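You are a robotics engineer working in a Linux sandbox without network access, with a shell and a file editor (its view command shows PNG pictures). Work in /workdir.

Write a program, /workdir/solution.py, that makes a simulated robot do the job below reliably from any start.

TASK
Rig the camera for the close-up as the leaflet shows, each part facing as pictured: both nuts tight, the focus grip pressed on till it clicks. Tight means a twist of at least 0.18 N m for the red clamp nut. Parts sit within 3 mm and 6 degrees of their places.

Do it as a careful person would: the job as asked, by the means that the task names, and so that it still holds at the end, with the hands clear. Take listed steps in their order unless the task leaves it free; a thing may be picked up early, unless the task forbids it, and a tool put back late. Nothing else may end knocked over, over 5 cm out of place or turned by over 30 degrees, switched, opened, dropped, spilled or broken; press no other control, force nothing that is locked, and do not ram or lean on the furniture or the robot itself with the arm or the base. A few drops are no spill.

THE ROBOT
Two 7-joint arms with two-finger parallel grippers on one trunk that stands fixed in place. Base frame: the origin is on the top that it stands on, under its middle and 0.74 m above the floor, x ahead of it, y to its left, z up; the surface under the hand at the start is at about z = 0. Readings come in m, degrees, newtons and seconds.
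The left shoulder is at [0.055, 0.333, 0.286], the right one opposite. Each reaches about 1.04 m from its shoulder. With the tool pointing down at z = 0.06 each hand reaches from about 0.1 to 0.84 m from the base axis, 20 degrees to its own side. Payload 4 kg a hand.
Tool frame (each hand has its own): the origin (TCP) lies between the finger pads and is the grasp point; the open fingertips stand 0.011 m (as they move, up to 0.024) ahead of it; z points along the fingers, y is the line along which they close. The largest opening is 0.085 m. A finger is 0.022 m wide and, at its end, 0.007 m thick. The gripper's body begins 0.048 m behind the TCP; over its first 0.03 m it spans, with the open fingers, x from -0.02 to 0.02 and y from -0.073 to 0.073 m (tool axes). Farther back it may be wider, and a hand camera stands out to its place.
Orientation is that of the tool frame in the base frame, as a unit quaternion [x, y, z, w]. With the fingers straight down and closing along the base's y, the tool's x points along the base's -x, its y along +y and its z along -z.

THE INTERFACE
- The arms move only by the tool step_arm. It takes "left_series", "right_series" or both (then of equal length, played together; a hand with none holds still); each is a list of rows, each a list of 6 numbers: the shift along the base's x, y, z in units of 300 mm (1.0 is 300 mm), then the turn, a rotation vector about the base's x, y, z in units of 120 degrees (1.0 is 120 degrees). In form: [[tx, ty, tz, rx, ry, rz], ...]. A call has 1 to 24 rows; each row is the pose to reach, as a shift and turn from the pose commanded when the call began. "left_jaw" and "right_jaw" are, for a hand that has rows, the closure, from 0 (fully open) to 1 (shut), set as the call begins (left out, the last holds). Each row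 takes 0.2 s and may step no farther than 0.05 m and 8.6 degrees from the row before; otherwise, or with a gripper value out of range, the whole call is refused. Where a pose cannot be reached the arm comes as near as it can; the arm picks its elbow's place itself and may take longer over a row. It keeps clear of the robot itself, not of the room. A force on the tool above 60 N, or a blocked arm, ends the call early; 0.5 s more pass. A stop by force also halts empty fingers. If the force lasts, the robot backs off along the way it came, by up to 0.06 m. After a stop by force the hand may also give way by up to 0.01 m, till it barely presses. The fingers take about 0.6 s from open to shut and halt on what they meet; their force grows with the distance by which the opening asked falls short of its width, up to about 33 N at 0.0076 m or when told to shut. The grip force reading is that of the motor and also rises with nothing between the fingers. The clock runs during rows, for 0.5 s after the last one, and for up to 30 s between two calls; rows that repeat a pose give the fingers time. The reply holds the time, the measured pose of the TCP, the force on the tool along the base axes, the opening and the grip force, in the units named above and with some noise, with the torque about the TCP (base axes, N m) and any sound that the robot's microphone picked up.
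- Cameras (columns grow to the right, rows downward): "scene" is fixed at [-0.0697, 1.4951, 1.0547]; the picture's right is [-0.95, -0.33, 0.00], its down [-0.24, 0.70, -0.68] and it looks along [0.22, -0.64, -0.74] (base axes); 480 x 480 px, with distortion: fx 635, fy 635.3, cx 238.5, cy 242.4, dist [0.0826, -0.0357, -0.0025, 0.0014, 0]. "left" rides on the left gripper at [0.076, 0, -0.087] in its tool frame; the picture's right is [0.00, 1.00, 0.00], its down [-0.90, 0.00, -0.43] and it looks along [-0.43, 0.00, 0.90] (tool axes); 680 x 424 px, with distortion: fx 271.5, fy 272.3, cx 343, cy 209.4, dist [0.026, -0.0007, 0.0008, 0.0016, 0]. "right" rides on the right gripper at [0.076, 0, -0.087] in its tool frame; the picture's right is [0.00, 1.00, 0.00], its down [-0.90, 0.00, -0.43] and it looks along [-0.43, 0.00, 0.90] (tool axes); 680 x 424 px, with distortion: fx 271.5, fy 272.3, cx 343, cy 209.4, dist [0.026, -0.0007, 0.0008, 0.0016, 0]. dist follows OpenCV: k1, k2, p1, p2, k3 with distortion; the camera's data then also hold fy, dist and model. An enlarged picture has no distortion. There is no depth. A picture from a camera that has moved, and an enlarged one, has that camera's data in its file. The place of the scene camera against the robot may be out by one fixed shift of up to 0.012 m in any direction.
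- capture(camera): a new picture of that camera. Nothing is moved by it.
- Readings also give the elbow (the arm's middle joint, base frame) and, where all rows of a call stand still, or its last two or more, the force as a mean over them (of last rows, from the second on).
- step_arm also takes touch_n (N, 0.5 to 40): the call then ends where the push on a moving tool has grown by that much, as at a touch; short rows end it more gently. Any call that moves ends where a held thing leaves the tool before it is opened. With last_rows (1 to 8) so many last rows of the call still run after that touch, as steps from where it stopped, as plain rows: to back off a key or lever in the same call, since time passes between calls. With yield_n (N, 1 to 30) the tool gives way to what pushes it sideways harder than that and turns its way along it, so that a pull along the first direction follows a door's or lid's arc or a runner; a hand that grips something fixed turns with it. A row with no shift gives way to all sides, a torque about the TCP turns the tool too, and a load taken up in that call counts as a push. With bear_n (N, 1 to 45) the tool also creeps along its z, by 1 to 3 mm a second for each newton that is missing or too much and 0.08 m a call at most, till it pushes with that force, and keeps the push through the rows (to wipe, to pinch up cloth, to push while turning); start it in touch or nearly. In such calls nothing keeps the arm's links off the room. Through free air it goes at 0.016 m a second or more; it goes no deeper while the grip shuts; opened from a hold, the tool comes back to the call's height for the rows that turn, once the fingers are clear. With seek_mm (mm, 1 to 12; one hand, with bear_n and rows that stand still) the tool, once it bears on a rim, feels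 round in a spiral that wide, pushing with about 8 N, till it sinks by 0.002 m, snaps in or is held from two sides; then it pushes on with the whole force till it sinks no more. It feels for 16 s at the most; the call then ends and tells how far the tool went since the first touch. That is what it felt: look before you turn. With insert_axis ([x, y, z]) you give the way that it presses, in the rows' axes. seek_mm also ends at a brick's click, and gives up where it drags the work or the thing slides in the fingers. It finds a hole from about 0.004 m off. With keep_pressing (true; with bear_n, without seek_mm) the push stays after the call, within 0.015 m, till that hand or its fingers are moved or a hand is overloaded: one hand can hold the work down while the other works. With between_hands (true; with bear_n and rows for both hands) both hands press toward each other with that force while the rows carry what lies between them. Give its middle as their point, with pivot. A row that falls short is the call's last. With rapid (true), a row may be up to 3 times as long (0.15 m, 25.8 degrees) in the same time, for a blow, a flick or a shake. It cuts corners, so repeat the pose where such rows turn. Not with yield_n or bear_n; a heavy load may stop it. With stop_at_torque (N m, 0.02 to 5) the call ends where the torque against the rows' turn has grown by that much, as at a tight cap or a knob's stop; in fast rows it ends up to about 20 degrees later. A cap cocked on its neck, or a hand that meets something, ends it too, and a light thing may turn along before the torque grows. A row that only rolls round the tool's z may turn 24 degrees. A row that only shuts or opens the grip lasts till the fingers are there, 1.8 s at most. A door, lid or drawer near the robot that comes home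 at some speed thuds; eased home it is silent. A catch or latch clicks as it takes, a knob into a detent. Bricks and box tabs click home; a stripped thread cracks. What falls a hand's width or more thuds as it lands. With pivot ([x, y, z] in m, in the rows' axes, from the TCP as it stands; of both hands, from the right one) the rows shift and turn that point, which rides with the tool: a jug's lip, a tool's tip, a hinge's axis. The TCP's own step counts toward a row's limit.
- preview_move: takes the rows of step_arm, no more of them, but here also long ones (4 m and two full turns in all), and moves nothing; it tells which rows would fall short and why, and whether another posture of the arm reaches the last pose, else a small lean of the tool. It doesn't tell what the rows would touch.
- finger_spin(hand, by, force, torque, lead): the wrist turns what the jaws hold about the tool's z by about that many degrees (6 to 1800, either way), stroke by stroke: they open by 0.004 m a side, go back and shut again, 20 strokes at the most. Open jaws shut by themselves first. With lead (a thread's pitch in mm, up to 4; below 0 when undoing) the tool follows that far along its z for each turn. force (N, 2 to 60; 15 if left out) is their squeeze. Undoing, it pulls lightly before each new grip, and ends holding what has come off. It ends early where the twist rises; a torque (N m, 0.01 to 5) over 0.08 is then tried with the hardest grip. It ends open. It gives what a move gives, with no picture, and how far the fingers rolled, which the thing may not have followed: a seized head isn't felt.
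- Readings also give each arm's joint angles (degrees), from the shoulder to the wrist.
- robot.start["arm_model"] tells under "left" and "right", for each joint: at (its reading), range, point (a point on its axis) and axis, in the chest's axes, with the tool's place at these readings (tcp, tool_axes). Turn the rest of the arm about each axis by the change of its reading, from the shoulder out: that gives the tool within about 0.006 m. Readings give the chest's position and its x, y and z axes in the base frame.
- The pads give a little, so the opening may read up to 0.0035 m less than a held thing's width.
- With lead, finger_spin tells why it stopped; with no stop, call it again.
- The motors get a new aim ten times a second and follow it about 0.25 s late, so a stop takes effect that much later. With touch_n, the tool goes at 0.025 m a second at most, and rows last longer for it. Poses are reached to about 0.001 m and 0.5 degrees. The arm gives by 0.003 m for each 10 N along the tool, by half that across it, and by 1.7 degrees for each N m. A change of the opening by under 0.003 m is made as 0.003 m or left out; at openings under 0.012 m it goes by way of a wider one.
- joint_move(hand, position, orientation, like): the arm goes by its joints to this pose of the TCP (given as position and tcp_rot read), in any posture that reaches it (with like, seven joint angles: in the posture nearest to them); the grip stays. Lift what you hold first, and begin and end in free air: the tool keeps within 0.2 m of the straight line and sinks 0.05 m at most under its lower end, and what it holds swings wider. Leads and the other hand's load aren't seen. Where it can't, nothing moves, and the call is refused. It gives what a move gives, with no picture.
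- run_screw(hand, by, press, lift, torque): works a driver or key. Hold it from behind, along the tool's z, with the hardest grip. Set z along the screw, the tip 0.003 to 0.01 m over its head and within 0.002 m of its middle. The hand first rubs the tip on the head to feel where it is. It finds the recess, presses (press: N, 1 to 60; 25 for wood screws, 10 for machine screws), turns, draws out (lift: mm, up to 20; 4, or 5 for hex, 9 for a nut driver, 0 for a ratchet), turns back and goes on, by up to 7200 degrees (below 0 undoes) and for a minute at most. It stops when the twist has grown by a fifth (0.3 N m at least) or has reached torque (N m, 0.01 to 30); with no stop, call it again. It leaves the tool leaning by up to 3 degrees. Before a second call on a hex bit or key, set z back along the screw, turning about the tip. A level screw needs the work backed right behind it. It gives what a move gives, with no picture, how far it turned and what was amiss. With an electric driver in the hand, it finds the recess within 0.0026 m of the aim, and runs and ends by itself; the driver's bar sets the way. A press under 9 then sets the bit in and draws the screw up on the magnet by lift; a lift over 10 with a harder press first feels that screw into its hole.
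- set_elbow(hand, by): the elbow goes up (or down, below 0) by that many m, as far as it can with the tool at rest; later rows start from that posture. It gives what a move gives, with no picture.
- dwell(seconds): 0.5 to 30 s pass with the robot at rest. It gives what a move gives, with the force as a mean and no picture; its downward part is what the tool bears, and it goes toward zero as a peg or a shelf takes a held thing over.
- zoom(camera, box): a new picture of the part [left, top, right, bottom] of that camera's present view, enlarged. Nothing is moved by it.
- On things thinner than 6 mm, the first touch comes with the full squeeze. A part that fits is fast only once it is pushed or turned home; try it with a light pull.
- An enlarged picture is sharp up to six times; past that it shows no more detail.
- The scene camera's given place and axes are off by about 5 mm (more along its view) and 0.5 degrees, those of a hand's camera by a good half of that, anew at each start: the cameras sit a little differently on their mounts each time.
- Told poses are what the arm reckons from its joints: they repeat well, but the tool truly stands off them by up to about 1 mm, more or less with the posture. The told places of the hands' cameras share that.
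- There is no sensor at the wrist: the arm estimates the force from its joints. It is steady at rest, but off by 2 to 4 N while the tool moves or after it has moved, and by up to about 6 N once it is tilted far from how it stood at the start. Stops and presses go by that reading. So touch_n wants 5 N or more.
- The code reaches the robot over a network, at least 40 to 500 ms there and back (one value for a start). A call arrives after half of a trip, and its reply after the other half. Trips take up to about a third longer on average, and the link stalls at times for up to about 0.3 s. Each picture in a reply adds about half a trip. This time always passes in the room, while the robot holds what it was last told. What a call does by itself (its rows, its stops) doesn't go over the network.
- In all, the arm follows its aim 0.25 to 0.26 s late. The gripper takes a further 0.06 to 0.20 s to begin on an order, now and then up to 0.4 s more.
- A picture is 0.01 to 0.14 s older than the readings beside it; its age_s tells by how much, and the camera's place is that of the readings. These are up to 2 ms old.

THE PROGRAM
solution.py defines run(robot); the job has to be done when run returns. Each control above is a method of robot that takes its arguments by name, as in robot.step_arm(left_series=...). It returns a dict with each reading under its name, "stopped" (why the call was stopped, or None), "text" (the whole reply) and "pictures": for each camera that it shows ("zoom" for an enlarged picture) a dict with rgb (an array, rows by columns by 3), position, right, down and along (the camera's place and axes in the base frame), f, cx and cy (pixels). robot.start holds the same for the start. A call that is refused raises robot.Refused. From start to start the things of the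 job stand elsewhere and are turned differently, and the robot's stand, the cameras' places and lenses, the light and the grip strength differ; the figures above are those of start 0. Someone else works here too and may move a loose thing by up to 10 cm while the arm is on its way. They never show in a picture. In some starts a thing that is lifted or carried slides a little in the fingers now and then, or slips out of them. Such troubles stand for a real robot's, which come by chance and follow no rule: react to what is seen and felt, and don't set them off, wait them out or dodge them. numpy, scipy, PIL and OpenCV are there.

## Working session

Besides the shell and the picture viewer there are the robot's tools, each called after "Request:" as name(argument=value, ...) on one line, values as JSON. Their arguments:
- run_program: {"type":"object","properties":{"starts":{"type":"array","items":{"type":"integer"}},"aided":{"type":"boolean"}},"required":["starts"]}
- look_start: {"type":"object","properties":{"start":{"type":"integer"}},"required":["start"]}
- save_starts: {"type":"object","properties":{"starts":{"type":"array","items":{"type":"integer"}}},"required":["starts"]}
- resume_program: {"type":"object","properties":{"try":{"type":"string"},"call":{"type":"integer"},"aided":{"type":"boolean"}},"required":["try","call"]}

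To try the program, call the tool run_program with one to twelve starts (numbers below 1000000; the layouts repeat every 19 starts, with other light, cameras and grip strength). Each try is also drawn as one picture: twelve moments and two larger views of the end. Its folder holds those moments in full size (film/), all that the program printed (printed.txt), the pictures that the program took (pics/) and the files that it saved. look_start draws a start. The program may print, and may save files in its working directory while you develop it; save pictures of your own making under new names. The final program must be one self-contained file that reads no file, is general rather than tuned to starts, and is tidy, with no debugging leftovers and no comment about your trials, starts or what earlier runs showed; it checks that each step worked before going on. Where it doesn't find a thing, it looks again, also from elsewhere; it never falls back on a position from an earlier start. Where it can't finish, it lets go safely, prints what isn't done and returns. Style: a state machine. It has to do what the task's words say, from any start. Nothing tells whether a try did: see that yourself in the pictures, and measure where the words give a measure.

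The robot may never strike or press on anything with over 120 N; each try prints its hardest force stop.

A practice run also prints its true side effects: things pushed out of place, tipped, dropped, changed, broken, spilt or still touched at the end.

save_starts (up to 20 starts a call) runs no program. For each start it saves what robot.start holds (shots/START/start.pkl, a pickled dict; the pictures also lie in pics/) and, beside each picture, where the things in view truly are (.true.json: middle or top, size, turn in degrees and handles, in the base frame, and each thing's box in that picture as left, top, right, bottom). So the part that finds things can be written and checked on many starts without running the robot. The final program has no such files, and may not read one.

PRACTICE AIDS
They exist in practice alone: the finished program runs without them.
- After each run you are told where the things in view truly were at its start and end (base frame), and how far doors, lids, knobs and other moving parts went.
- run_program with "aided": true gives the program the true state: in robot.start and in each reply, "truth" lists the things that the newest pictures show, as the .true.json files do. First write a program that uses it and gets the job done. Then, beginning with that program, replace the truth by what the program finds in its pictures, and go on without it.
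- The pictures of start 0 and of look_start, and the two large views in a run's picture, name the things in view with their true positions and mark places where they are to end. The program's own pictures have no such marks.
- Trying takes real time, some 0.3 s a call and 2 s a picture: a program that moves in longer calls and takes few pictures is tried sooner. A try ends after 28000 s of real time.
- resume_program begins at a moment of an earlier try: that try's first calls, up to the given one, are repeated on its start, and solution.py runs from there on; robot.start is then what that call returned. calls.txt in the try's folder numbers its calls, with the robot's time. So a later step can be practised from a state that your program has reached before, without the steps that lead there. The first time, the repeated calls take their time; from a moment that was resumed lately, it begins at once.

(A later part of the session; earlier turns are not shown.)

```bash
cd /workdir; cat w/src/30_vision.py
```

```text
# ---------------------------------------------------------------- pictures and fitting

HUES = {RED: (2, 14, 0.4), YELLOW: (55, 22, 0.2), TEAL: (182, 16, 0.25), PURPLE: (286, 18, 0.25),
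        GREEN: (128, 28, 0.25), ORANGE: (25, 14, 0.4), BLUE: (220, 14, 0.35), SLATE: (214, 16, 0.13)}
TABLE_POINTS = np.stack(np.meshgrid(np.arange(0, 0.52, 0.012), np.arange(-0.6, 1.1, 0.012), [0]), -1).reshape(-1, 3)


def slack(x, y, z, *degrees):
    """How freely a fit may shift (mm) and turn a thing."""
    return np.r_[np.array([x, y, z]) * MM, np.radians(degrees)]


ON_TABLE = slack(30, 30, 0.2, 0.06, 0.06, 29)
ASKEW = slack(6, 6, 10, 8, 8, 8)


def ramp(values, zero, one):
    return np.clip((values - zero) / (one - zero), 0, 1)


def likeness(colours, tint):
    """How well colours (rows by columns by 3, relative to the table's grey) suit a tint, from 0 to 1."""
    hue, saturation, value = np.moveaxis(cv2.cvtColor(colours.astype(np.float32), cv2.COLOR_RGB2HSV), -1, 0)
    saturation = saturation * value / (value + 0.1)
    if tint in HUES:
        middle, spread, least = HUES[tint]
        return ramp(np.abs(wrap(hue - middle)), spread * 1.4, spread * 0.7) * ramp(saturation, least * 0.6, least * 1.2)
    if tint == SCREEN:
        return ramp(value, 0.5, 0.8)
    zero, one = {DARK: (0.95, 0.6), HOLE: (0.9, 0.5), METAL: (0.7, 1.3), WHITE: (0.9, 1.3), CHROME: (0, 1.2)}[tint]
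    return ramp(value, zero, one) * ramp(saturation, 0.32, 0.18)


def sample(image, pixels):
    return cv2.remap(image, pixels.astype(np.float32), None, cv2.INTER_LINEAR, borderMode=cv2.BORDER_CONSTANT)


def structure(image, blur):
    """The colour structure tensor (xx, xy, yy) of an image, relative to its local brightness."""
    image = cv2.GaussianBlur(image.astype(np.float32), (0, 0), blur)
    level = cv2.blur(cv2.blur(image.mean(2), (15, 15)), (15, 15))[..., None] + 25
    gx, gy = (cv2.Sobel(image, cv2.CV_32F, dx, 1 - dx) * ((blur + 0.6) / 8) / level for dx in (1, 0))
    third = np.full((1, 3), 1 / 3, np.float32)
    return np.dstack([cv2.transform(product, third) for product in (gx * gx, gx * gy, gy * gy)])


def edge_strength(tensor, nx, ny):
    """How strong an edge with this normal is, less what points the other way."""
    xx, xy, yy = np.moveaxis(tensor, -1, 0)
    across = xx * (nx * nx) + xy * (2 * nx * ny) + yy * (ny * ny)
    return np.sqrt(np.maximum(across, 0)) - 1.5 * np.sqrt(np.maximum(xx + yy - across, 0))


class View:
    """An undistorted picture with the poses of its camera (x right, y down, z along the view) and of the tool."""

    def __init__(self, rgb, frame, f, cx, cy, blockers=(), tool=None):
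        self.rgb, self.frame, self.f, self.centre, self.tool = rgb, frame, f, np.array([cx, cy]), tool
        self.size = np.array(rgb.shape[1::-1])
        self.blockers = list(blockers)
        self.tensors = {}

    @property
    def eye(self):
        return self.frame[:3, 3]

    @cached_property
    def grey(self):
        """The table's colour in this picture."""
        points = TABLE_POINTS[self.sees(TABLE_POINTS)]
        colours = sample(self.rgb, self.project(points)[None])[0] if len(points) else np.zeros((0, 3))
        colours = colours[(np.ptp(colours, axis=1) < 0.3 * colours.max(1)) & (colours.min(1) > 70)]
        return np.median(colours, 0).astype(np.float32) if len(colours) > 8 else np.full(3, 150, np.float32)

    @cached_property
    def open_area(self):
        """A coarse mask (one cell for 4 x 4 pixels) of what no blocker hides."""
        pixels = np.stack(np.meshgrid(*(np.arange(1.5, n, 4) for n in self.size)), -1)
        rays, free = self.rays(pixels.reshape(-1, 2)), np.ones(pixels.shape[:2], bool)
        for shape, frame in self.blockers:
            free &= np.isinf(shape.cast(apply(inverse(frame), self.eye), rays @ frame[:3, :3])[0]).reshape(free.shape)
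        return cv2.erode(np.float32(free), np.ones((3, 3)), borderValue=0)

    def project(self, points):
        local = (points - self.eye) @ self.frame[:3, :3]
        return local[..., :2] / np.maximum(local[..., 2:], 1e-6) * self.f + self.centre

    def rays(self, pixels):
        local = (np.asarray(pixels, float) - self.centre) / self.f
        return unit(np.concatenate([local, np.ones_like(local[..., :1])], -1) @ self.frame[:3, :3].T)

    def inside(self, pixels, margin=2):
        return ((pixels > margin) & (pixels < self.size - 1 - margin)).all(-1)

    def sees(self, points, others=()):
        """Which points are in the picture and not behind a blocker or one of the (shape, pose) pairs."""
        seen = self.inside(self.project(points))
        seen[seen] = ~hidden(self.eye, points[seen], self.blockers + list(others))
        return seen

    def tensor(self, blur):
        if blur not in self.tensors:
            self.tensors[blur] = structure(self.rgb, blur)
        return self.tensors[blur]


def hidden(eye, points, solids):
    """Which points lie behind one of the (shape, pose) pairs as seen from the eye."""
    result = np.zeros(len(points), bool)
    if not len(points):
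        return result
    rays, distance = unit(points - eye), np.linalg.norm(points - eye, axis=1)
    for shape, frame in solids:
        toward = apply(frame, shape.middle) - eye
        if toward @ toward - (rays @ toward).max() ** 2 < shape.radius ** 2:
            result |= shape.cast(apply(inverse(frame), eye), rays @ frame[:3, :3])[0] < distance - 0.6 * MM
    return result


@dataclass
class Edges:
    """Model edge points in one view and the picture's edges near each; offsets are in metres."""
    view: View
    points: np.ndarray
    normals: np.ndarray
    offsets: np.ndarray
    weights: np.ndarray
    pixel: float
    spacing: float

    @property
    def matched(self):
        tolerance = max(1.2 * self.pixel, 0.45 * MM)
        return np.minimum((self.weights * (np.abs(self.offsets) < tolerance)).max(1) * 2, 1)


def find_edges(view, shape, frame, reach, others=()):
    if not view.inside(view.project(apply(frame, np.vstack([shape.corners, shape.middle]))), -60).any():
        return None
    pixel = np.linalg.norm(apply(frame, shape.middle) - view.eye) / view.f
    spacing = max(2.5 * pixel, shape.radius / 70)
    points, along = shape.outline(apply(inverse(frame), view.eye), spacing)
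    points, along = apply(frame, points), along @ frame[:3, :3].T
    seen = view.sees(points, others)
    points, along = points[seen], along[seen]
    if not len(points):
        return None
    normals = unit(np.cross(along, points - view.eye))
    pixels = view.project(points)
    tangent = unit(view.project(points + along * MM) - pixels)
    across = tangent[:, ::-1] * [1, -1]
    per_metre = ((view.project(points + normals * MM) - pixels) * across).sum(1) / MM
    blur = 1.6 if reach > 14 * pixel else 0.8
    half = int(min(max(reach / pixel, 4), 90) / blur) + 1
    steps = np.arange(-half, half + 1) * blur
    line = pixels[:, None] + across[:, None] * steps[None, :, None]
    strength = np.mean([edge_strength(sample(view.tensor(blur), line + tangent[:, None] * k * blur),
                                      across[:, :1], across[:, 1:]) for k in (-2, 0, 2)], axis=0)
    before, at, after = strength[:, :-2], strength[:, 1:-1], strength[:, 2:]
    peak = (at > before) & (at >= after) & (at > 0.006)
    fine = (before - after) / (2 * np.minimum(before - 2 * at + after, -1e-9))
    weights = np.where(peak, at ** 2 / (at ** 2 + 0.03 ** 2) + np.minimum(at, 0.3), 0)
    offsets = (steps[1:-1] + np.where(peak, fine, 0) * blur) / per_metre[:, None]
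    best = np.argsort(-weights, axis=1)[:, :6]
    return Edges(view, points, normals, *(np.take_along_axis(v, best, 1) for v in (offsets, weights)), pixel, spacing)


def solve_edges(found, slopes, prior_slopes, prior_gaps, reach):
    """The parameter step that lays the model edges on the picture's, matching ever more strictly."""
    slopes = np.vstack(slopes)
    offsets, weights = (np.vstack([getattr(e, key) for e in found]) for key in ('offsets', 'weights'))
    floor = np.concatenate([np.full(len(e.points), max(0.8 * e.pixel, 0.22 * MM)) for e in found])
    step = np.zeros(slopes.shape[1])
    for spread in np.geomspace(reach / 2, max(reach / 8, 0.2 * MM), 8):
        sigma = np.maximum(spread, floor)
        gaps = offsets - (slopes @ step)[:, None]
        match = weights * np.exp(-0.5 * (gaps / sigma[:, None]) ** 2)
        match /= match.sum(1, keepdims=True) + 0.15
        trust = 1 / (6 * floor) ** 2
        normal = (slopes.T * (match.sum(1) * trust)) @ slopes + prior_slopes.T @ prior_slopes
        step = np.linalg.solve(normal, slopes.T @ ((match * offsets).sum(1) * trust) + prior_slopes.T @ prior_gaps)
    return step


def shrinking(reach):
    """Ever smaller search distances, ending near a millimetre."""
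    return np.geomspace(reach, min(reach, 1.2 * MM), 2 + int(math.log2(max(reach / (2 * MM), 1))))


def slopes_about(edges, origin):
    return np.c_[edges.normals, np.cross(edges.points - origin, edges.normals)]


def edges_of(pieces, frame, views, reach, others):
    """The edges of a rigid set of (shape, pose within the frame) pieces, which may hide each other."""
    placed = [(shape, frame @ offset) for shape, offset in pieces]
    found = (find_edges(view, *piece, reach, placed[:i] + placed[i + 1:] + list(others))
             for view in views for i, piece in enumerate(placed))
    return [edges for edges in found if edges]


def fit(pieces, start, views, reach, freedom=ON_TABLE, others=(), axes=np.eye(3)):
    """The pose that suits the pictures' edges; the freedom tells how far it may stray along and about the axes."""
    frame, prior = start, np.kron(np.eye(2), axes.T) / freedom[:, None]
    for distance in shrinking(reach):
        found = edges_of(pieces, frame, views, distance, others)
        if found:
            slopes = [slopes_about(e, frame[:3, 3]) for e in found]
            frame = nudged(frame, solve_edges(found, slopes, prior, prior @ difference(frame, start), distance))
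    return frame


def calibrate(pieces, frame, views, correction, reach, others=()):
    """Fits a thing on the table and the camera's seat on the hand together, and corrects the views."""
    start = frame
    prior = np.diag(1 / np.r_[ON_TABLE, [2.5 * MM] * 3, [math.radians(0.35)] * 3])
    for distance in [reach, *shrinking(reach), 1.2 * MM]:
        found = edges_of(pieces, frame, views, distance, others)
        if not found:
            break
        slopes = [np.c_[slopes_about(e, frame[:3, 3]),
                        -slopes_about(e, e.view.eye) @ np.kron(np.eye(2), e.view.frame[:3, :3])] for e in found]
        gaps = np.r_[difference(frame, start), difference(correction, np.eye(4))]
        step = solve_edges(found, slopes, prior, prior @ gaps, distance)
        frame, change = nudged(frame, step[:6]), nudged(np.eye(4), step[6:])
        correction = correction @ change
        for view in views:
            view.frame = view.frame @ change
    return frame, correction


def alone(shape):
    return [(shape, np.eye(4))]


@dataclass
class Verdict:
    """How well pictures bear out a pose: the shares of edges and colours found, and how much was in view.

    The evidence grows with each edge found and shrinks with each one missed, which tells look-alike poses apart.
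    """
    edges: float = 0.0
    colours: float = 0.0
    extent: float = 0.0
    evidence: float = 0.0

    @property
    def score(self):
        return self.edges * (0.3 + 0.7 * self.colours) * self.extent / (self.extent + 0.1)


def judge(shape, frame, views, others=()):
    edges, colours, weights, extent, evidence = [], {}, [], 0.0, 0.0
    skin = apply(frame, shape.probe)
    for view in views:
        found = find_edges(view, shape, frame, MM, others)
        if found is None:
            continue
        rays = unit(skin - view.eye)
        depth, face = shape.cast(apply(inverse(frame), view.eye), rays @ frame[:3, :3])
        front = np.abs(depth - np.linalg.norm(skin - view.eye, axis=1)) < MM
        seen = front & view.sees(skin, others)
        if not seen.any():
            continue
        share = seen.sum() / front.sum()
        extent += share
        edges.append(found.matched.mean())
        evidence += (found.matched - 0.35).sum() * found.spacing
        weights.append(share ** 2 / max(found.pixel, MM))
        observed, tints = sample(view.rgb, view.project(skin[seen])[None]) / view.grey, shape.tints[face[seen]]
        for tint in set(tints):
            colours.setdefault(tint, []).append(likeness(observed[:, tints == tint], tint)[0])
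    if not edges:
        return Verdict()
    colours = [np.concatenate(values) for values in colours.values()]
    colour = np.average([c.mean() for c in colours], weights=[len(c) ** 0.5 for c in colours])
    return Verdict(np.average(edges, weights=weights), colour, extent, evidence * (0.3 + 0.7 * colour))


def chamfer_strength(shape, frame, views):
    """How clearly the pictures show chamfered corners where a block at this pose has its foot."""
    total, aside, along = 0.0, np.linspace(-0.25, 0.25, 7)[:, None, None], np.linspace(-0.25, 0.25, 3)[:, None]
    for view, corner in product(views, shape.rings[0][0]):
        a, b = view.project(apply(frame, [corner - np.sign(corner) * 1.2 * MM, corner + UP * 2 * MM]))
        across = (b - a)[::-1] * [1, -1]
        tensors = sample(view.tensor(0.8), (a + b) / 2 + aside * across + along * (b - a))
        total += max(edge_strength(tensors, *unit(across)).mean(1).max(), 0)
    return total


class Sweep:
    """Pictures laid over each other on level planes, where a thing's upper edges coincide at their height."""
    CELL, LAYER, BINS = 2.5 * MM, 4 * MM, 8

    def __init__(self, views, low, high, border=0.09):
        self.views, self.pad = views, int(border / self.CELL) + 2
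        self.origin = np.asarray(low[:2]) - self.pad * self.CELL
        count = ((np.asarray(high[:2]) - low[:2]) / self.CELL).astype(int) + 2 * self.pad
        self.grid = np.stack(np.meshgrid(*(np.arange(n) for n in count)), -1) * self.CELL + self.origin
        self.maps = {}

    def flattened(self, layer):
        """Each view's colours on the plane, with a weight for how well it sees each cell."""
        x, y = self.origin
        for view in self.views:
            plane = np.array([[self.CELL, 0, x], [0, self.CELL, y], [0, 0, layer * self.LAYER]])
            plane[:, 2] -= view.eye
            lens = np.array([[view.f, 0, view.centre[0]], [0, view.f, view.centre[1]], [0, 0, 1]])
            onto = lens @ view.frame[:3, :3].T @ plane
            flags, size = cv2.INTER_LINEAR | cv2.WARP_INVERSE_MAP, self.grid.shape[1::-1]
            coarse = np.array([[0.25, 0, -0.375], [0, 0.25, -0.375], [0, 0, 1]])
            weight = cv2.warpPerspective(view.open_area, coarse @ onto, size, flags=flags)
            offset = np.float32(self.grid - view.eye[:2])
            weight *= (offset @ view.frame[:2, 2] + plane[2, 2] * view.frame[2, 2] > 0)
            weight /= (1 + (offset ** 2).sum(-1) / plane[2, 2] ** 2) ** 1.5
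            if weight.any():
                yield cv2.warpPerspective(view.rgb, onto, size, flags=flags, borderMode=cv2.BORDER_REPLICATE), weight, view

    def prepare(self, layer, tints):
        tints = [tint for tint in tints if (layer, tint) not in self.maps]
        channels = [] if (layer, -1) in self.maps else list(range(-self.BINS, 0))
        if not tints + channels:
            return
        sums = {key: np.zeros(self.grid.shape[:2], np.float32) for key in tints + channels}
        total = np.full(self.grid.shape[:2], 0.1, np.float32)
        for image, weight, view in self.flattened(layer):
            total += weight
            for tint in tints:
                sums[tint] += likeness(image / view.grey, tint) * weight
            tensor = structure(image, 0.6) if channels else None
            for channel in channels:
                angle = channel * math.pi / self.BINS
                strength = np.maximum(edge_strength(tensor, math.cos(angle), math.sin(angle)), 0)
                sums[channel] += strength / (strength + 0.04) * weight
        for key, values in sums.items():
            levels = np.uint8(values / total * 255 + 0.5)
            self.maps[layer, key] = cv2.dilate(levels, np.ones((3, 3))) if key < 0 else levels

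    def tally(self, points, channels):
        """For each place of the origin, the mean of the maps under the points."""
        rows, columns = np.array(self.grid.shape[:2]) - 2 * self.pad
        total = np.zeros((rows, columns), np.uint32)
        cells = np.clip(np.round(points[:, :2] / self.CELL).astype(int) + self.pad, 0, 2 * self.pad)
        for (i, j), z, channel in zip(cells, points[:, 2], channels):
            total += self.maps[round(z / self.LAYER), channel][j:j + rows, i:i + columns]
        return np.float32(total) / (255 * len(points))

    def search(self, shape, resting, period, count):
        """The likeliest poses of a shape in a resting pose whose look repeats every `period` degrees."""
        above = apply(inverse(resting), UP * 6)
        rim, along = shape.outline(above, shape.radius / 12)
        rim, along = apply(resting, rim), along @ resting[:3, :3].T
        rim, along = rim[np.abs(along[:, 2]) < 0.7], along[np.abs(along[:, 2]) < 0.7]
        rays = unit(shape.probe - above)
        depth, face = shape.cast(above, rays)
        top = np.flatnonzero(np.abs(depth - np.linalg.norm(shape.probe - above, axis=1)) < MM)
        top = top[::len(top) // 40 + 1]
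        patches, tints = apply(resting, shape.probe[top]), shape.tints[face[top]]
        for layer in {round(z / self.LAYER) for z in np.r_[rim[:, 2], patches[:, 2]]}:
            self.prepare(layer, set(tints[np.round(patches[:, 2] / self.LAYER) == layer]))
        yaws = np.arange(0, period, min(15, math.degrees(2.2 * self.CELL / shape.radius)))
        best, best_yaw = 0, 0
        for yaw in yaws:
            spin = pose(yaw=yaw)
            bins = np.round((np.arctan2(along[:, 1], along[:, 0]) + math.radians(yaw + 90)) / math.pi * self.BINS)
            scores = (self.tally(apply(spin, rim), bins.astype(int) % self.BINS - self.BINS)
                      * (0.15 + self.tally(apply(spin, patches), tints)))
            best, best_yaw = np.maximum(best, scores), np.where(scores > best, yaw, best_yaw)
        peaks = np.argwhere(best == cv2.dilate(best, np.ones((9, 9))))
        peaks = peaks[np.argsort(-best[tuple(peaks.T)])[:count]]
        return [(float(best[j, i]), pose(*self.grid[j + self.pad, i + self.pad], 0, best_yaw[j, i]) @ resting)
                for j, i in peaks]
```

```bash
cd /workdir; cat w/src/40_bench.py w/src/50_arm.py
```

```text
# ---------------------------------------------------------------- what stands on the table

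@dataclass(eq=False)
class Thing:
    """A recognised thing; `local` is its pose in its host's frame, or in the base frame if it has no host."""
    kind: str
    local: np.ndarray
    host: 'Thing' = None

    @property
    def shape(self):
        return SHAPES[self.kind]

    @property
    def frame(self):
        return self.host.frame @ self.local if self.host else self.local

    @property
    def centre(self):
        return apply(self.frame, self.shape.middle)

    def put(self, frame, host=None):
        self.host, self.local = host, inverse(host.frame) @ frame if host else frame


def nearest_gap(points, solids, limit):
    """The least distance of the points from the (shape, pose) pairs, up to a limit."""
    low, high = points.min(0), points.max(0)
    for shape, frame in solids:
        corners = apply(frame, shape.corners)
        if (corners.min(0) - limit < high).all() and (corners.max(0) + limit > low).all():
            local = (points - frame[:3, 3]) @ frame[:3, :3]
            local = local[((local > shape.low - max(limit, 0)) & (local < shape.high + max(limit, 0))).all(1)]
            if len(local):
                limit = min(limit, shape.distance(local).min())
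    return limit


def table_slack(kind):
    """The lens may lie in its cradle, and a rod in its rack or beside it."""
    return ON_TABLE + slack(0, 0, {'lens': 3, 'rod': 1}.get(kind, 0), 0, 0, 0)


def likeliest(matches):
    """Of the (verdict, pose) pairs that score about best, the one with the most evidence; earlier ones win ties."""
    top = max((verdict.score for verdict, _ in matches), default=0.0)
    best = Verdict(evidence=-math.inf), None
    for verdict, frame in matches:
        if verdict.score >= 0.8 * top and verdict.evidence > best[0].evidence + 0.02 * abs(verdict.evidence):
            best = verdict, frame
    return best


def foot_first(part, frame, views):
    """A block's pose with its foot where it was taken to be, unless the chamfers show at the other end."""
    same, other = sorted((frame, upended(part.kind, frame)), key=lambda at: -at[:3, 2] @ part.frame[:3, 2])
    marks = [chamfer_strength(part.shape, at, views) for at in (same, other)]
    note('chamfers', *marks)
    return other if marks[1] > max(2 * marks[0], 0.3) and part.kind != 'clamp' else same


class Bench:
    """The recognised things, the fixed obstacles and a map of where the table is bare."""

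    def __init__(self, shoulders):
        self.things = []
        self.robot = [(SHAPES['trunk'], np.eye(4))] + [(SHAPES['column'], pose(*at[:2])) for at in shoulders]
        self.stands = []
        self.cells, self.bare = np.zeros((0, 3)), np.zeros(0, bool)
        self.clutter = None
        self.rejected = []
        self.fallen = set()

    def all_of(self, kind):
        return [thing for thing in self.things if thing.kind == kind]

    @property
    def sled(self):
        return self.all_of('sled')[0]

    def family(self, thing):
        """The thing and all that is mounted on it."""
        return [thing] + [member for child in self.things if child.host is thing for member in self.family(child)]

    def top_of(self, thing, *without):
        return max(apply(member.frame, member.shape.corners)[:, 2].max()
                   for member in self.family(thing) if member not in without)

    def pieces(self, thing):
        return [(member.shape, inverse(thing.frame) @ member.frame) for member in self.family(thing)]

    def solids(self, *without):
        return [(thing.shape, thing.frame) for thing in self.things if thing not in without] + self.robot + self.stands

    def missing(self, kind):
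        return max(sum(step[0] == kind for step in LEAFLET), 1) - len(self.all_of(kind))

    def lacks_parts(self):
        return any(self.missing(kind) for kind, _, _ in LEAFLET)

    def is_possible(self, kind, frame, others):
        """Whether a thing at this pose would lie outside all others, and is no look-alike seen through before."""
        shape = SHAPES[kind]
        core = apply(frame, (shape.probe[::4] + shape.middle) / 2)
        inside = sum(other.distance(apply(inverse(at), core)) < 0 for other, at in others)
        doubts = sum(name == kind and apart(frame, at)[0] < 0.015 for name, at in self.rejected)
        return np.mean(inside > 0) <= 0.12 and doubts < 2

    def restings(self, kind):
        """How a kind may be lying: as it was laid ready, or on any of its faces once one has fallen."""
        traits, poses = KINDS[kind], []
        if kind in self.fallen:
            poses = [lying(kind, spin) for spin in traits.falls]
            poses += [lying(kind, STANDING)] if kind == 'rod' else []
        return [pose(z=traits.rest * MM)] + poses

    def matches(self, kind, frame, views, reach, others):
        """Fits a kind near a pose: a rod also slid along, others turned end for end."""
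        shape, starts = SHAPES[kind], [frame]
        if kind == 'rod':
            starts += [frame @ pose(x * MM) for x in (-9, 9, -18, 18, -27, 27, -36, 36)]
        elif KINDS[kind].holds and (KINDS[kind].period == 360 or tilt_of(frame) > 30):
            starts.append(swivelled(frame, apply(frame, shape.middle), UP, 180))
        frames = [fit(alone(shape), start, views, reach, table_slack(kind), others) for start in starts]
        return [(judge(shape, at, views, others), at) for at in frames]

    def guesses(self, kind, sweep, restings, others, count):
        """The likeliest rough poses of a kind in a sweep, for the ways of lying that are given."""
        found = []
        for resting in restings:
            period = KINDS[kind].period if tilt_of(resting) < 1 or tilt_of(resting) > 179 else 360
            found += sweep.search(SHAPES[kind], resting, period or 1, 14 if len(restings) == 1 else 3)
        poses = [at for _, at in sorted(found, key=lambda match: -match[0])[:300]]
        return list(islice((at for at in poses if self.is_possible(kind, at, others)), count))

    def locate(self, kind, sweep, known=None):
        """The verdict on the likeliest level pose of a kind in a sweep, and that pose; `known` is to be found again."""
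        others, restings = self.solids(known), self.restings(kind)
        found = self.matches(kind, known.frame, sweep.views, 8 * MM, others) if known else []
        for resting in restings:
            for guess in self.guesses(kind, sweep, [resting], others, 2 if known or len(restings) > 1 else 4):
                found += [match for match in self.matches(kind, guess, sweep.views, 5 * MM, others)
                          if self.is_possible(kind, match[1], others)]
        return likeliest(found)

    def locate_askew(self, kind, sweep, best, known=None):
        """The (verdict, pose) pair so far, or a clearly better one in which the part leans or lies on something."""
        shape, others = SHAPES[kind], self.solids(known)
        floors = np.arange(0, self.top_of(self.sled), STOREY)
        if known:
            floors = [max(apply(known.frame, shape.vertices)[:, 2].min() - STOREY / 2, 0)]
        for floor in floors:
            starts = self.guesses(kind, sweep, [raised(at, floor) for at in leanings(kind)], others, 12)
            frames = [fit(alone(shape), start, sweep.views, 8 * MM, ASKEW, others)
                      for start in starts + [best[1]] if start is not None]
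            frames = [upended(kind, at) if kind in BLOCKS and tilt_of(at) > 120 else at for at in frames]
            rival = likeliest([(judge(shape, at, sweep.views, others), at) for at in frames])
            if rival[0].edges > best[0].edges + 0.07 and rival[0].score > best[0].score:
                best = rival
            if best[0].edges > 0.6 and best[0].score > KINDS[kind].proof:
                break
        return best

    def recognise(self, kind, sweep, strictness=1.0, askew=False):
        """Adds as many things of a kind as are missing and can be made out in the sweep."""
        while self.missing(kind) > 0:
            verdict, frame = self.locate(kind, sweep)
            if askew:
                verdict, frame = self.locate_askew(kind, sweep, (verdict, frame))
            if verdict.score < KINDS[kind].proof * strictness or askew and verdict.edges < 0.5:
                return
            self.things.append(Thing(kind, frame))

    def refresh(self, views, place, knocked):
        """Forgets the loose parts near a place that are no longer there, and looks there for all that is missing."""
        for part in [thing for thing in self.things if not thing.host and KINDS[thing.kind].holds]:
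            if np.abs(part.centre - place)[:2].max() < 0.18:
                others = self.solids(part)
                frame = fit(alone(part.shape), part.frame, views, 4 * MM, table_slack(part.kind), others)
                verdict = judge(part.shape, frame, views, others)
                if verdict.extent > 1 and verdict.score < 0.6 * KINDS[part.kind].proof:
                    self.things.remove(part)
                    self.fallen |= {part.kind} if knocked else set()
        sweep = Sweep(views, place - 0.18, place + 0.18, 0.16)
        for kind in KINDS:
            self.recognise(kind, sweep, askew=kind in self.fallen)

    def recognise_all(self, views, strictness=1.0):
        """Looks for everything that is missing, large things first, and again for racks that their parts half hide."""
        y = self.sled.frame[1, 3]
        sweep = Sweep(views, (-0.04, y - 0.46), (0.7, y + 0.42), 0.16)
        for kind in (*KINDS, 'rod rack', 'card rack'):
            if self.missing(kind) > 0 and kind in CARDS and self.all_of('card rack'):
                middle = self.all_of('card rack')[0].frame[:2, 3]
                self.recognise(kind, Sweep(views, middle - 0.08, middle + 0.08), strictness)
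            if self.missing(kind) > 0:
                self.recognise(kind, sweep, strictness)
            if kind == 'rod rack' and not self.stands:
                self.place_leaflets(views)
        return sweep

    def place_leaflets(self, views):
        """The leaflet leans behind the racks; the place to its right belongs to another job's leaflet."""
        guesses = [pose(*(rack.frame[:2, 3] + offset)) for kind, offset in
                   (('card rack', (0.035, 0.26)), ('rod rack', (0.045, 0))) for rack in self.all_of(kind)]
        guesses.append(pose(*(self.sled.frame[:2, 3] + (0.15, 0))))
        freedom = ON_TABLE * [1, 1, 1, 1, 1, 0.05]
        frames = [fit(alone(SHAPES['leaflet']), guess, views, 0.012, freedom, self.solids()) for guess in guesses]
        frame = max(frames, key=lambda at: judge(SHAPES['leaflet'], at, views, self.solids()).edges)
        self.stands = [(SHAPES['leaflet stand'], frame @ pose(y=y)) for y in (0, -0.68)]

    def map_table(self, sweep):
        """Marks where the table is bare but for the parts, and where something low stands that is no part of the kit."""
        shares = []
        for layer in (0, 3):
            plain_sum, total = 0, 0
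            for image, weight, view in sweep.flattened(layer):
                colours = cv2.blur(image / view.grey, (3, 3))
                value, spread = colours.max(2), np.ptp(colours, axis=2)
                plain_sum += weight * ((spread < 0.11 * value) & (value > 0.55) & (value < 1.42))
                total += weight
            shares.append((plain_sum / (total + 1e-6), total))
        step = (slice(sweep.pad, -sweep.pad, 3),) * 2
        self.cells = np.dstack([sweep.grid[step], np.full(sweep.grid[step].shape[:2], 0.01)]).reshape(-1, 3)
        self.bare = ((shares[0][0] > 0.5) & (shares[0][1] > 0.3))[step].ravel()
        foreign = ((shares[1][0] < 0.12) & (shares[1][1] > 0.6))[step].ravel()
        for shape, frame in self.solids():
            foreign &= shape.distance(apply(inverse(frame), self.cells)) > 0.016
        for thing in self.things:
            if KINDS[thing.kind].holds and not KINDS[thing.kind].rest:
                self.bare |= thing.shape.distance(apply(inverse(thing.frame), self.cells)) < 0.02
        self.clutter = cKDTree(np.vstack([self.cells[foreign], -UP]))

    def occupy(self, shape, frame):
        """Notes that something stands where the shape would lie at this pose."""
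        self.bare &= shape.distance(apply(inverse(frame), self.cells)) > 0.02

    def free_spots(self, part):
        """The roomiest places on bare table near the sled, and a search tree of the places that are taken."""
        taken = ~self.bare | (np.abs(self.cells[:, 1] - self.sled.centre[1]) > 0.39)
        for shape, frame in self.solids(part):
            taken |= shape.distance(apply(inverse(frame), self.cells)) < 0.004
        tree = cKDTree(self.cells[taken, :2])
        room = tree.query(self.cells[:, :2])[0] * (self.cells[:, 0] > 0.05) * (self.cells[:, 0] < 0.5)
        spots = []
        while room.max() > 0.025 and len(spots) < 16:
            spots.append(self.cells[room.argmax(), :2])
            room[np.linalg.norm(self.cells[:, :2] - spots[-1], axis=1) < 0.06] = 0
        return spots, tree


# ---------------------------------------------------------------- the arms

UPPER_ARM, FOREARM, WRIST = 0.4208, 0.3143, 0.3095
FULL_OPENING = 0.0853
STRAIGHT_DOWN = np.diag([-1.0, 1.0, -1.0, 1.0])
TOUCHED = 'it touched something'


class Setback(Exception):
    """A step did not work out; the state machine decides what to try next."""


def fingertip(width):
    """How far the fingertips stand ahead of the TCP at an opening."""
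    return math.sqrt(0.0571 ** 2 - (width / 2 - 0.005) ** 2) - 0.032


@lru_cache(maxsize=None)
def gripper_shape(millimetres, extra=0.0):
    """Fingers, links and palm at an opening; extra (mm) widens them for hiding parts of a picture."""
    inner, tip = millimetres / 2, fingertip(millimetres * MM) / MM
    solids = [box(both(20 + extra), both(40), (-100, -47), DARK)]
    for side in (-1, 1):
        def slab(half, corners):
            return (*(np.array([(x, side * y, z) for y, z in corners]) for x in both(half + extra)), DARK)
        near, far, end = inner - extra / 2, inner + 7.3 + extra, tip + 2 * extra
        solids += [slab(11, [(near, end), (far, end), (far, tip - 38), (near, tip - 38)]),
                   slab(9, [(inner + 7, tip - 9), (far + 2, tip - 9), (far + 3, tip - 38), (inner + 7, tip - 38)]),
                   slab(19.5, [(inner + 1, end - 38), (inner + 13, end - 34), (inner + 32 + extra, end - 46),
                               (72 + extra, -90), (8, -100)])]
    return Shape(solids)


WRIST_SKIN = Shape([drum(2, (0, 0), 40, (-310, -90), DARK), box((-53, -30), both(20), (-128, -78), DARK),
                    box((38, 96), both(20), (-112, -68), DARK), box((35, 92), both(47), (-180, -130), DARK)]).skin(0.02)


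@lru_cache(maxsize=None)
def hand_skin(millimetres, spacing):
    """Surface points of the whole hand: the pads first, then the rest."""
    points = gripper_shape(millimetres).skin(spacing)
    pads = points[:, 2] > fingertip(millimetres * MM) - 0.034
    rest = points[~pads]
    rest = rest[np.unique(np.round(rest / 0.009), axis=0, return_index=True)[1]]
    return points[pads], np.vstack([rest, WRIST_SKIN])


def tool_pose(position, yaw, lean=(0.0, 0.0)):
    """The tool pointing down at a yaw, then leaning about its own x and y (degrees)."""
    return pose(*position, yaw) @ STRAIGHT_DOWN @ turn([lean[0], lean[1], 0], 1)


def yaw_and_lean(tool):
    """The inverse of tool_pose for the orientation."""
    up = -tool[2, :3]
    axis = np.cross(up, UP)
    lean = unit(axis) * math.degrees(math.atan2(np.linalg.norm(axis), up[2]))
    return yaw_of(tool @ turn(-lean, 1) @ STRAIGHT_DOWN), lean[:2]


class Arm:
    """One arm with its gripper and hand camera."""

    def __init__(self, link, side):
        self.link, self.side, self.sign = link, side, 1 if side == 'left' else -1
        self.shoulder = np.array(link.reply['chest position']) if 'chest position' in link.reply else UP * 0.2856
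        base = link.robot.start['arm_model'][side]['point']
        self.shoulder = self.shoulder + [base[0][0], base[0][1], base[1][2]]
        self.lens = link.robot.start['pictures'][side]
        self.told_mount = inverse(self.tool) @ frame_of(self.lens)
        self.correction = np.eye(4)
        self.calibrated = False
        self.aim, self.samples = self.tool, 1

    def reading(self, name):
        return self.link.reply[f'{self.side}_{name}']

    @property
    def tool(self):
        frame = shift(self.reading('position'))
        frame[:3, :3] = Rotation.from_quat(self.reading('tcp_rot')).as_matrix()
        return frame

    @property
    def width(self):
        return self.reading('grip_width')

    @property
    def mount(self):
        return self.told_mount @ self.correction

    def posture(self, tool):
        """Joint angles and elbow with the elbow up, or None where the pose is out of reach."""
        wrist = tool[:3, 3] - WRIST * tool[:3, 2] - self.shoulder
        cosine = (wrist @ wrist - UPPER_ARM ** 2 - FOREARM ** 2) / (2 * UPPER_ARM * FOREARM)
        if not -0.8 < cosine < 0.975:
            return None
        bend, bearing = math.acos(cosine), math.atan2(wrist[1], wrist[0])
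        lift = (math.atan2(math.hypot(*wrist[:2]), wrist[2])
                - math.atan2(FOREARM * math.sin(bend), UPPER_ARM + FOREARM * cosine))
        out, aside = (np.array([math.cos(a), math.sin(a), 0]) for a in (bearing, bearing + math.pi / 2))
        forearm = out * math.sin(lift + bend) + UP * math.cos(lift + bend)
        under = out * math.cos(lift + bend) - UP * math.sin(lift + bend)
        hand = np.array([under, aside, forearm]) @ tool[:3, :3]
        joints = np.degrees([-self.sign * bearing, lift, 0, bend, self.sign * math.atan2(hand[1, 2], hand[0, 2]),
                             math.acos(np.clip(hand[2, 2], -1, 1)), self.sign * math.atan2(-hand[2, 1], hand[2, 0])])
        if not 12 < joints[5] < 113 or abs(joints[0]) > 150 or abs(joints[4]) > 100:
            return None
        return joints, self.shoulder + UPPER_ARM * (out * math.sin(lift) + UP * math.cos(lift))

    def links(self, tool):
        """Points along the upper arm, forearm and hand, or None where the pose is out of reach."""
        posture = self.posture(tool)
        if posture is None:
            return None
        joints = [self.shoulder, posture[1], tool[:3, 3] - WRIST * tool[:3, 2], tool[:3, 3]]
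        return np.vstack([np.linspace(a, b, 6) for a, b in zip(joints, joints[1:])])

    def polar(self, tool):
        """Radius and bearing from the shoulder, height, yaw and the two leans."""
        offset, (yaw, lean) = tool[:2, 3] - self.shoulder[:2], yaw_and_lean(tool)
        return np.r_[np.hypot(*offset), math.degrees(math.atan2(offset[1], offset[0])), tool[2, 3], yaw, lean]

    def at_polar(self, radius, bearing, height, yaw, *lean):
        place = apply(pose(*self.shoulder[:2], 0, bearing), (radius, 0, height))
        return tool_pose(place, yaw, lean or (0, 0))

    def swing(self, start, goal, bulge=0.0, pace=1.0):
        """Poses on an arc round the shoulder; the hand rolls the way that keeps its last joint within range."""
        first, last = self.polar(start), self.polar(goal)
        postures = [self.posture(at) for at in (start, goal)]
        rolls = [posture[0][6] if posture else self.sign * wrap(at[1] + 180 - at[3])
                 for posture, at in zip(postures, (first, last))]
        present = self.reading('joint angles')[6]
        if abs(wrap(present - rolls[0])) < 90:
            rolls[0] = present - wrap(present - rolls[0])
        yaw = first[3] + last[1] - first[1] - self.sign * (rolls[1] - rolls[0])
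        last[3] = yaw + wrap(last[3] - yaw)
        step = last - first
        length = np.linalg.norm([abs(step[0]) + 3.2 * abs(bulge), step[2],
                                 math.radians(step[1]) * (max(first[0], last[0]) + max(bulge, 0))])
        count = int(max(length / 0.044, np.linalg.norm(step[3:]) / 7.5) / pace) + 1
        return [self.at_polar(*(first + step * t + [bulge * math.sin(math.pi * t), 0, 0, 0, 0, 0]))
                for t in np.arange(1, count + 1) / count]

    def play(self, poses, width=None, **options):
        """Runs through the poses, one a row; gives why it stopped early, or None."""
        if width is not None:
            options[f'{self.side}_jaw'] = float(np.clip(1 - width / FULL_OPENING, 0, 1))
        for first in range(0, len(poses), 20):
            way = [self.aim] + poses[first:first + 20]
            steps = [difference(self.aim, goal) for goal in way[1:]]
            rows = [np.r_[step[:3] / 0.3, np.degrees(step[3:]) / 120].tolist() for step in steps]
            reply = self.link.call('step_arm', **{f'{self.side}_series': rows}, **options)
            distance, angle = apart(self.tool, way[-1])
            if "row's line" in (reply['stopped'] or ''):
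                passed = [self.aim] + [at for ends in zip(way, way[1:]) for at in between(*ends, 0.5 * MM)]
                self.aim = min(passed, key=lambda at: np.linalg.norm(at[:3, 3] - self.reading('position')))
                return TOUCHED
            if reply['stopped'] or 'out of reach' in reply['text']:
                self.forget_aim()
                if reply['stopped'] or distance > 6 * MM or angle > 4:
                    return reply['stopped'] or 'its pose is out of reach'
            elif np.linalg.norm(self.reading('wrist_force')) > 12:
                self.aim = way[-1]
            elif distance > 4 * MM or angle > 2:
                self.forget_aim()
            else:
                self.samples += 1
                self.aim = nudged(way[-1], difference(way[-1], self.tool) * max(1 / self.samples, 0.15))
        return None

    def forget_aim(self):
        """Rows count from the commanded pose; after a stop the measured pose is all that is known of it."""
        self.aim, self.samples = self.tool, 1

    def set_width(self, width):
        return self.play([self.aim], width)

    def raise_elbow(self):
        posture = self.posture(self.tool)
        sag = posture[1][2] - self.reading('elbow')[2] if posture else 0.0
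        if sag > 0.07:
            self.link.call('set_elbow', hand=self.side, by=float(sag))

    def is_twisted(self):
        """Whether the shoulder has drifted far out of the posture that plans are made for."""
        posture, joints = self.posture(self.tool), self.reading('joint angles')
        return abs(joints[2]) > 80 or bool(posture) and abs(joints[0] - posture[0][0]) > 70

    def untwist(self):
        posture = self.posture(self.tool)
        if posture:
            self.link.call('joint_move', hand=self.side, position=list(self.reading('position')),
                           orientation=list(self.reading('tcp_rot')), like=posture[0].tolist())
            self.forget_aim()

    def look(self, points=None, margin=0.0):
        """A picture enlarged on the given points, or of the whole view."""
        size = np.array(self.lens['rgb'].shape[1::-1])
        low, high = np.zeros(2), size
        if points is not None:
            wide = View(self.lens['rgb'], self.tool @ self.mount, self.lens['f'], self.lens['cx'], self.lens['cy'])
            pixels = np.clip(wide.project(points), 0, size)
            pad = margin * wide.f / np.linalg.norm(points.mean(0) - wide.eye) + 4
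            low, high = np.maximum(pixels.min(0) - pad, 0), np.minimum(pixels.max(0) + pad, size)
            half = size / 2 * np.clip(((high - low) / size).max(), 0.2, 1)
            middle = np.clip((low + high) / 2, half, size - half)
            low, high = middle - half, middle + half
        picture = self.link.call('zoom', camera=self.side, box=[int(round(v)) for v in (*low, *high)])['pictures']['zoom']
        tool = frame_of(picture) @ inverse(self.told_mount)
        return View(picture['rgb'], tool @ self.mount, picture['f'], picture['cx'], picture['cy'],
                    [(gripper_shape(round(self.width / MM), 1.5), tool)], tool)


def between(start, goal, pace):
    """Evenly spaced poses on the straight way to the goal."""
    step = difference(start, goal)
    count = max(1, math.ceil(max(np.linalg.norm(step[:3]) / pace, math.degrees(np.linalg.norm(step[3:])) / 7)))
    return [nudged(start, step * (i + 1) / count) for i in range(count)]


def frame_of(picture):
    frame = shift(picture['position'])
    frame[:3, :3] = Rotation.from_matrix(np.c_[picture['right'], picture['down'], picture['along']]).as_matrix()
    return frame


class Link:
    """The robot, its latest reply and the sounds that it has heard."""

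    def __init__(self, robot):
        self.robot, self.reply, self.heard = robot, robot.start, ''

    def call(self, name, **arguments):
        try:
            reply = getattr(self.robot, name)(**arguments)
        except self.robot.Refused as refusal:
            raise Setback(f'{name} was refused: {refusal}') from None
        self.reply = {**self.reply, **reply}
        self.heard += reply['text'].partition('heard:')[2].partition('\n')[0]
        return reply
```

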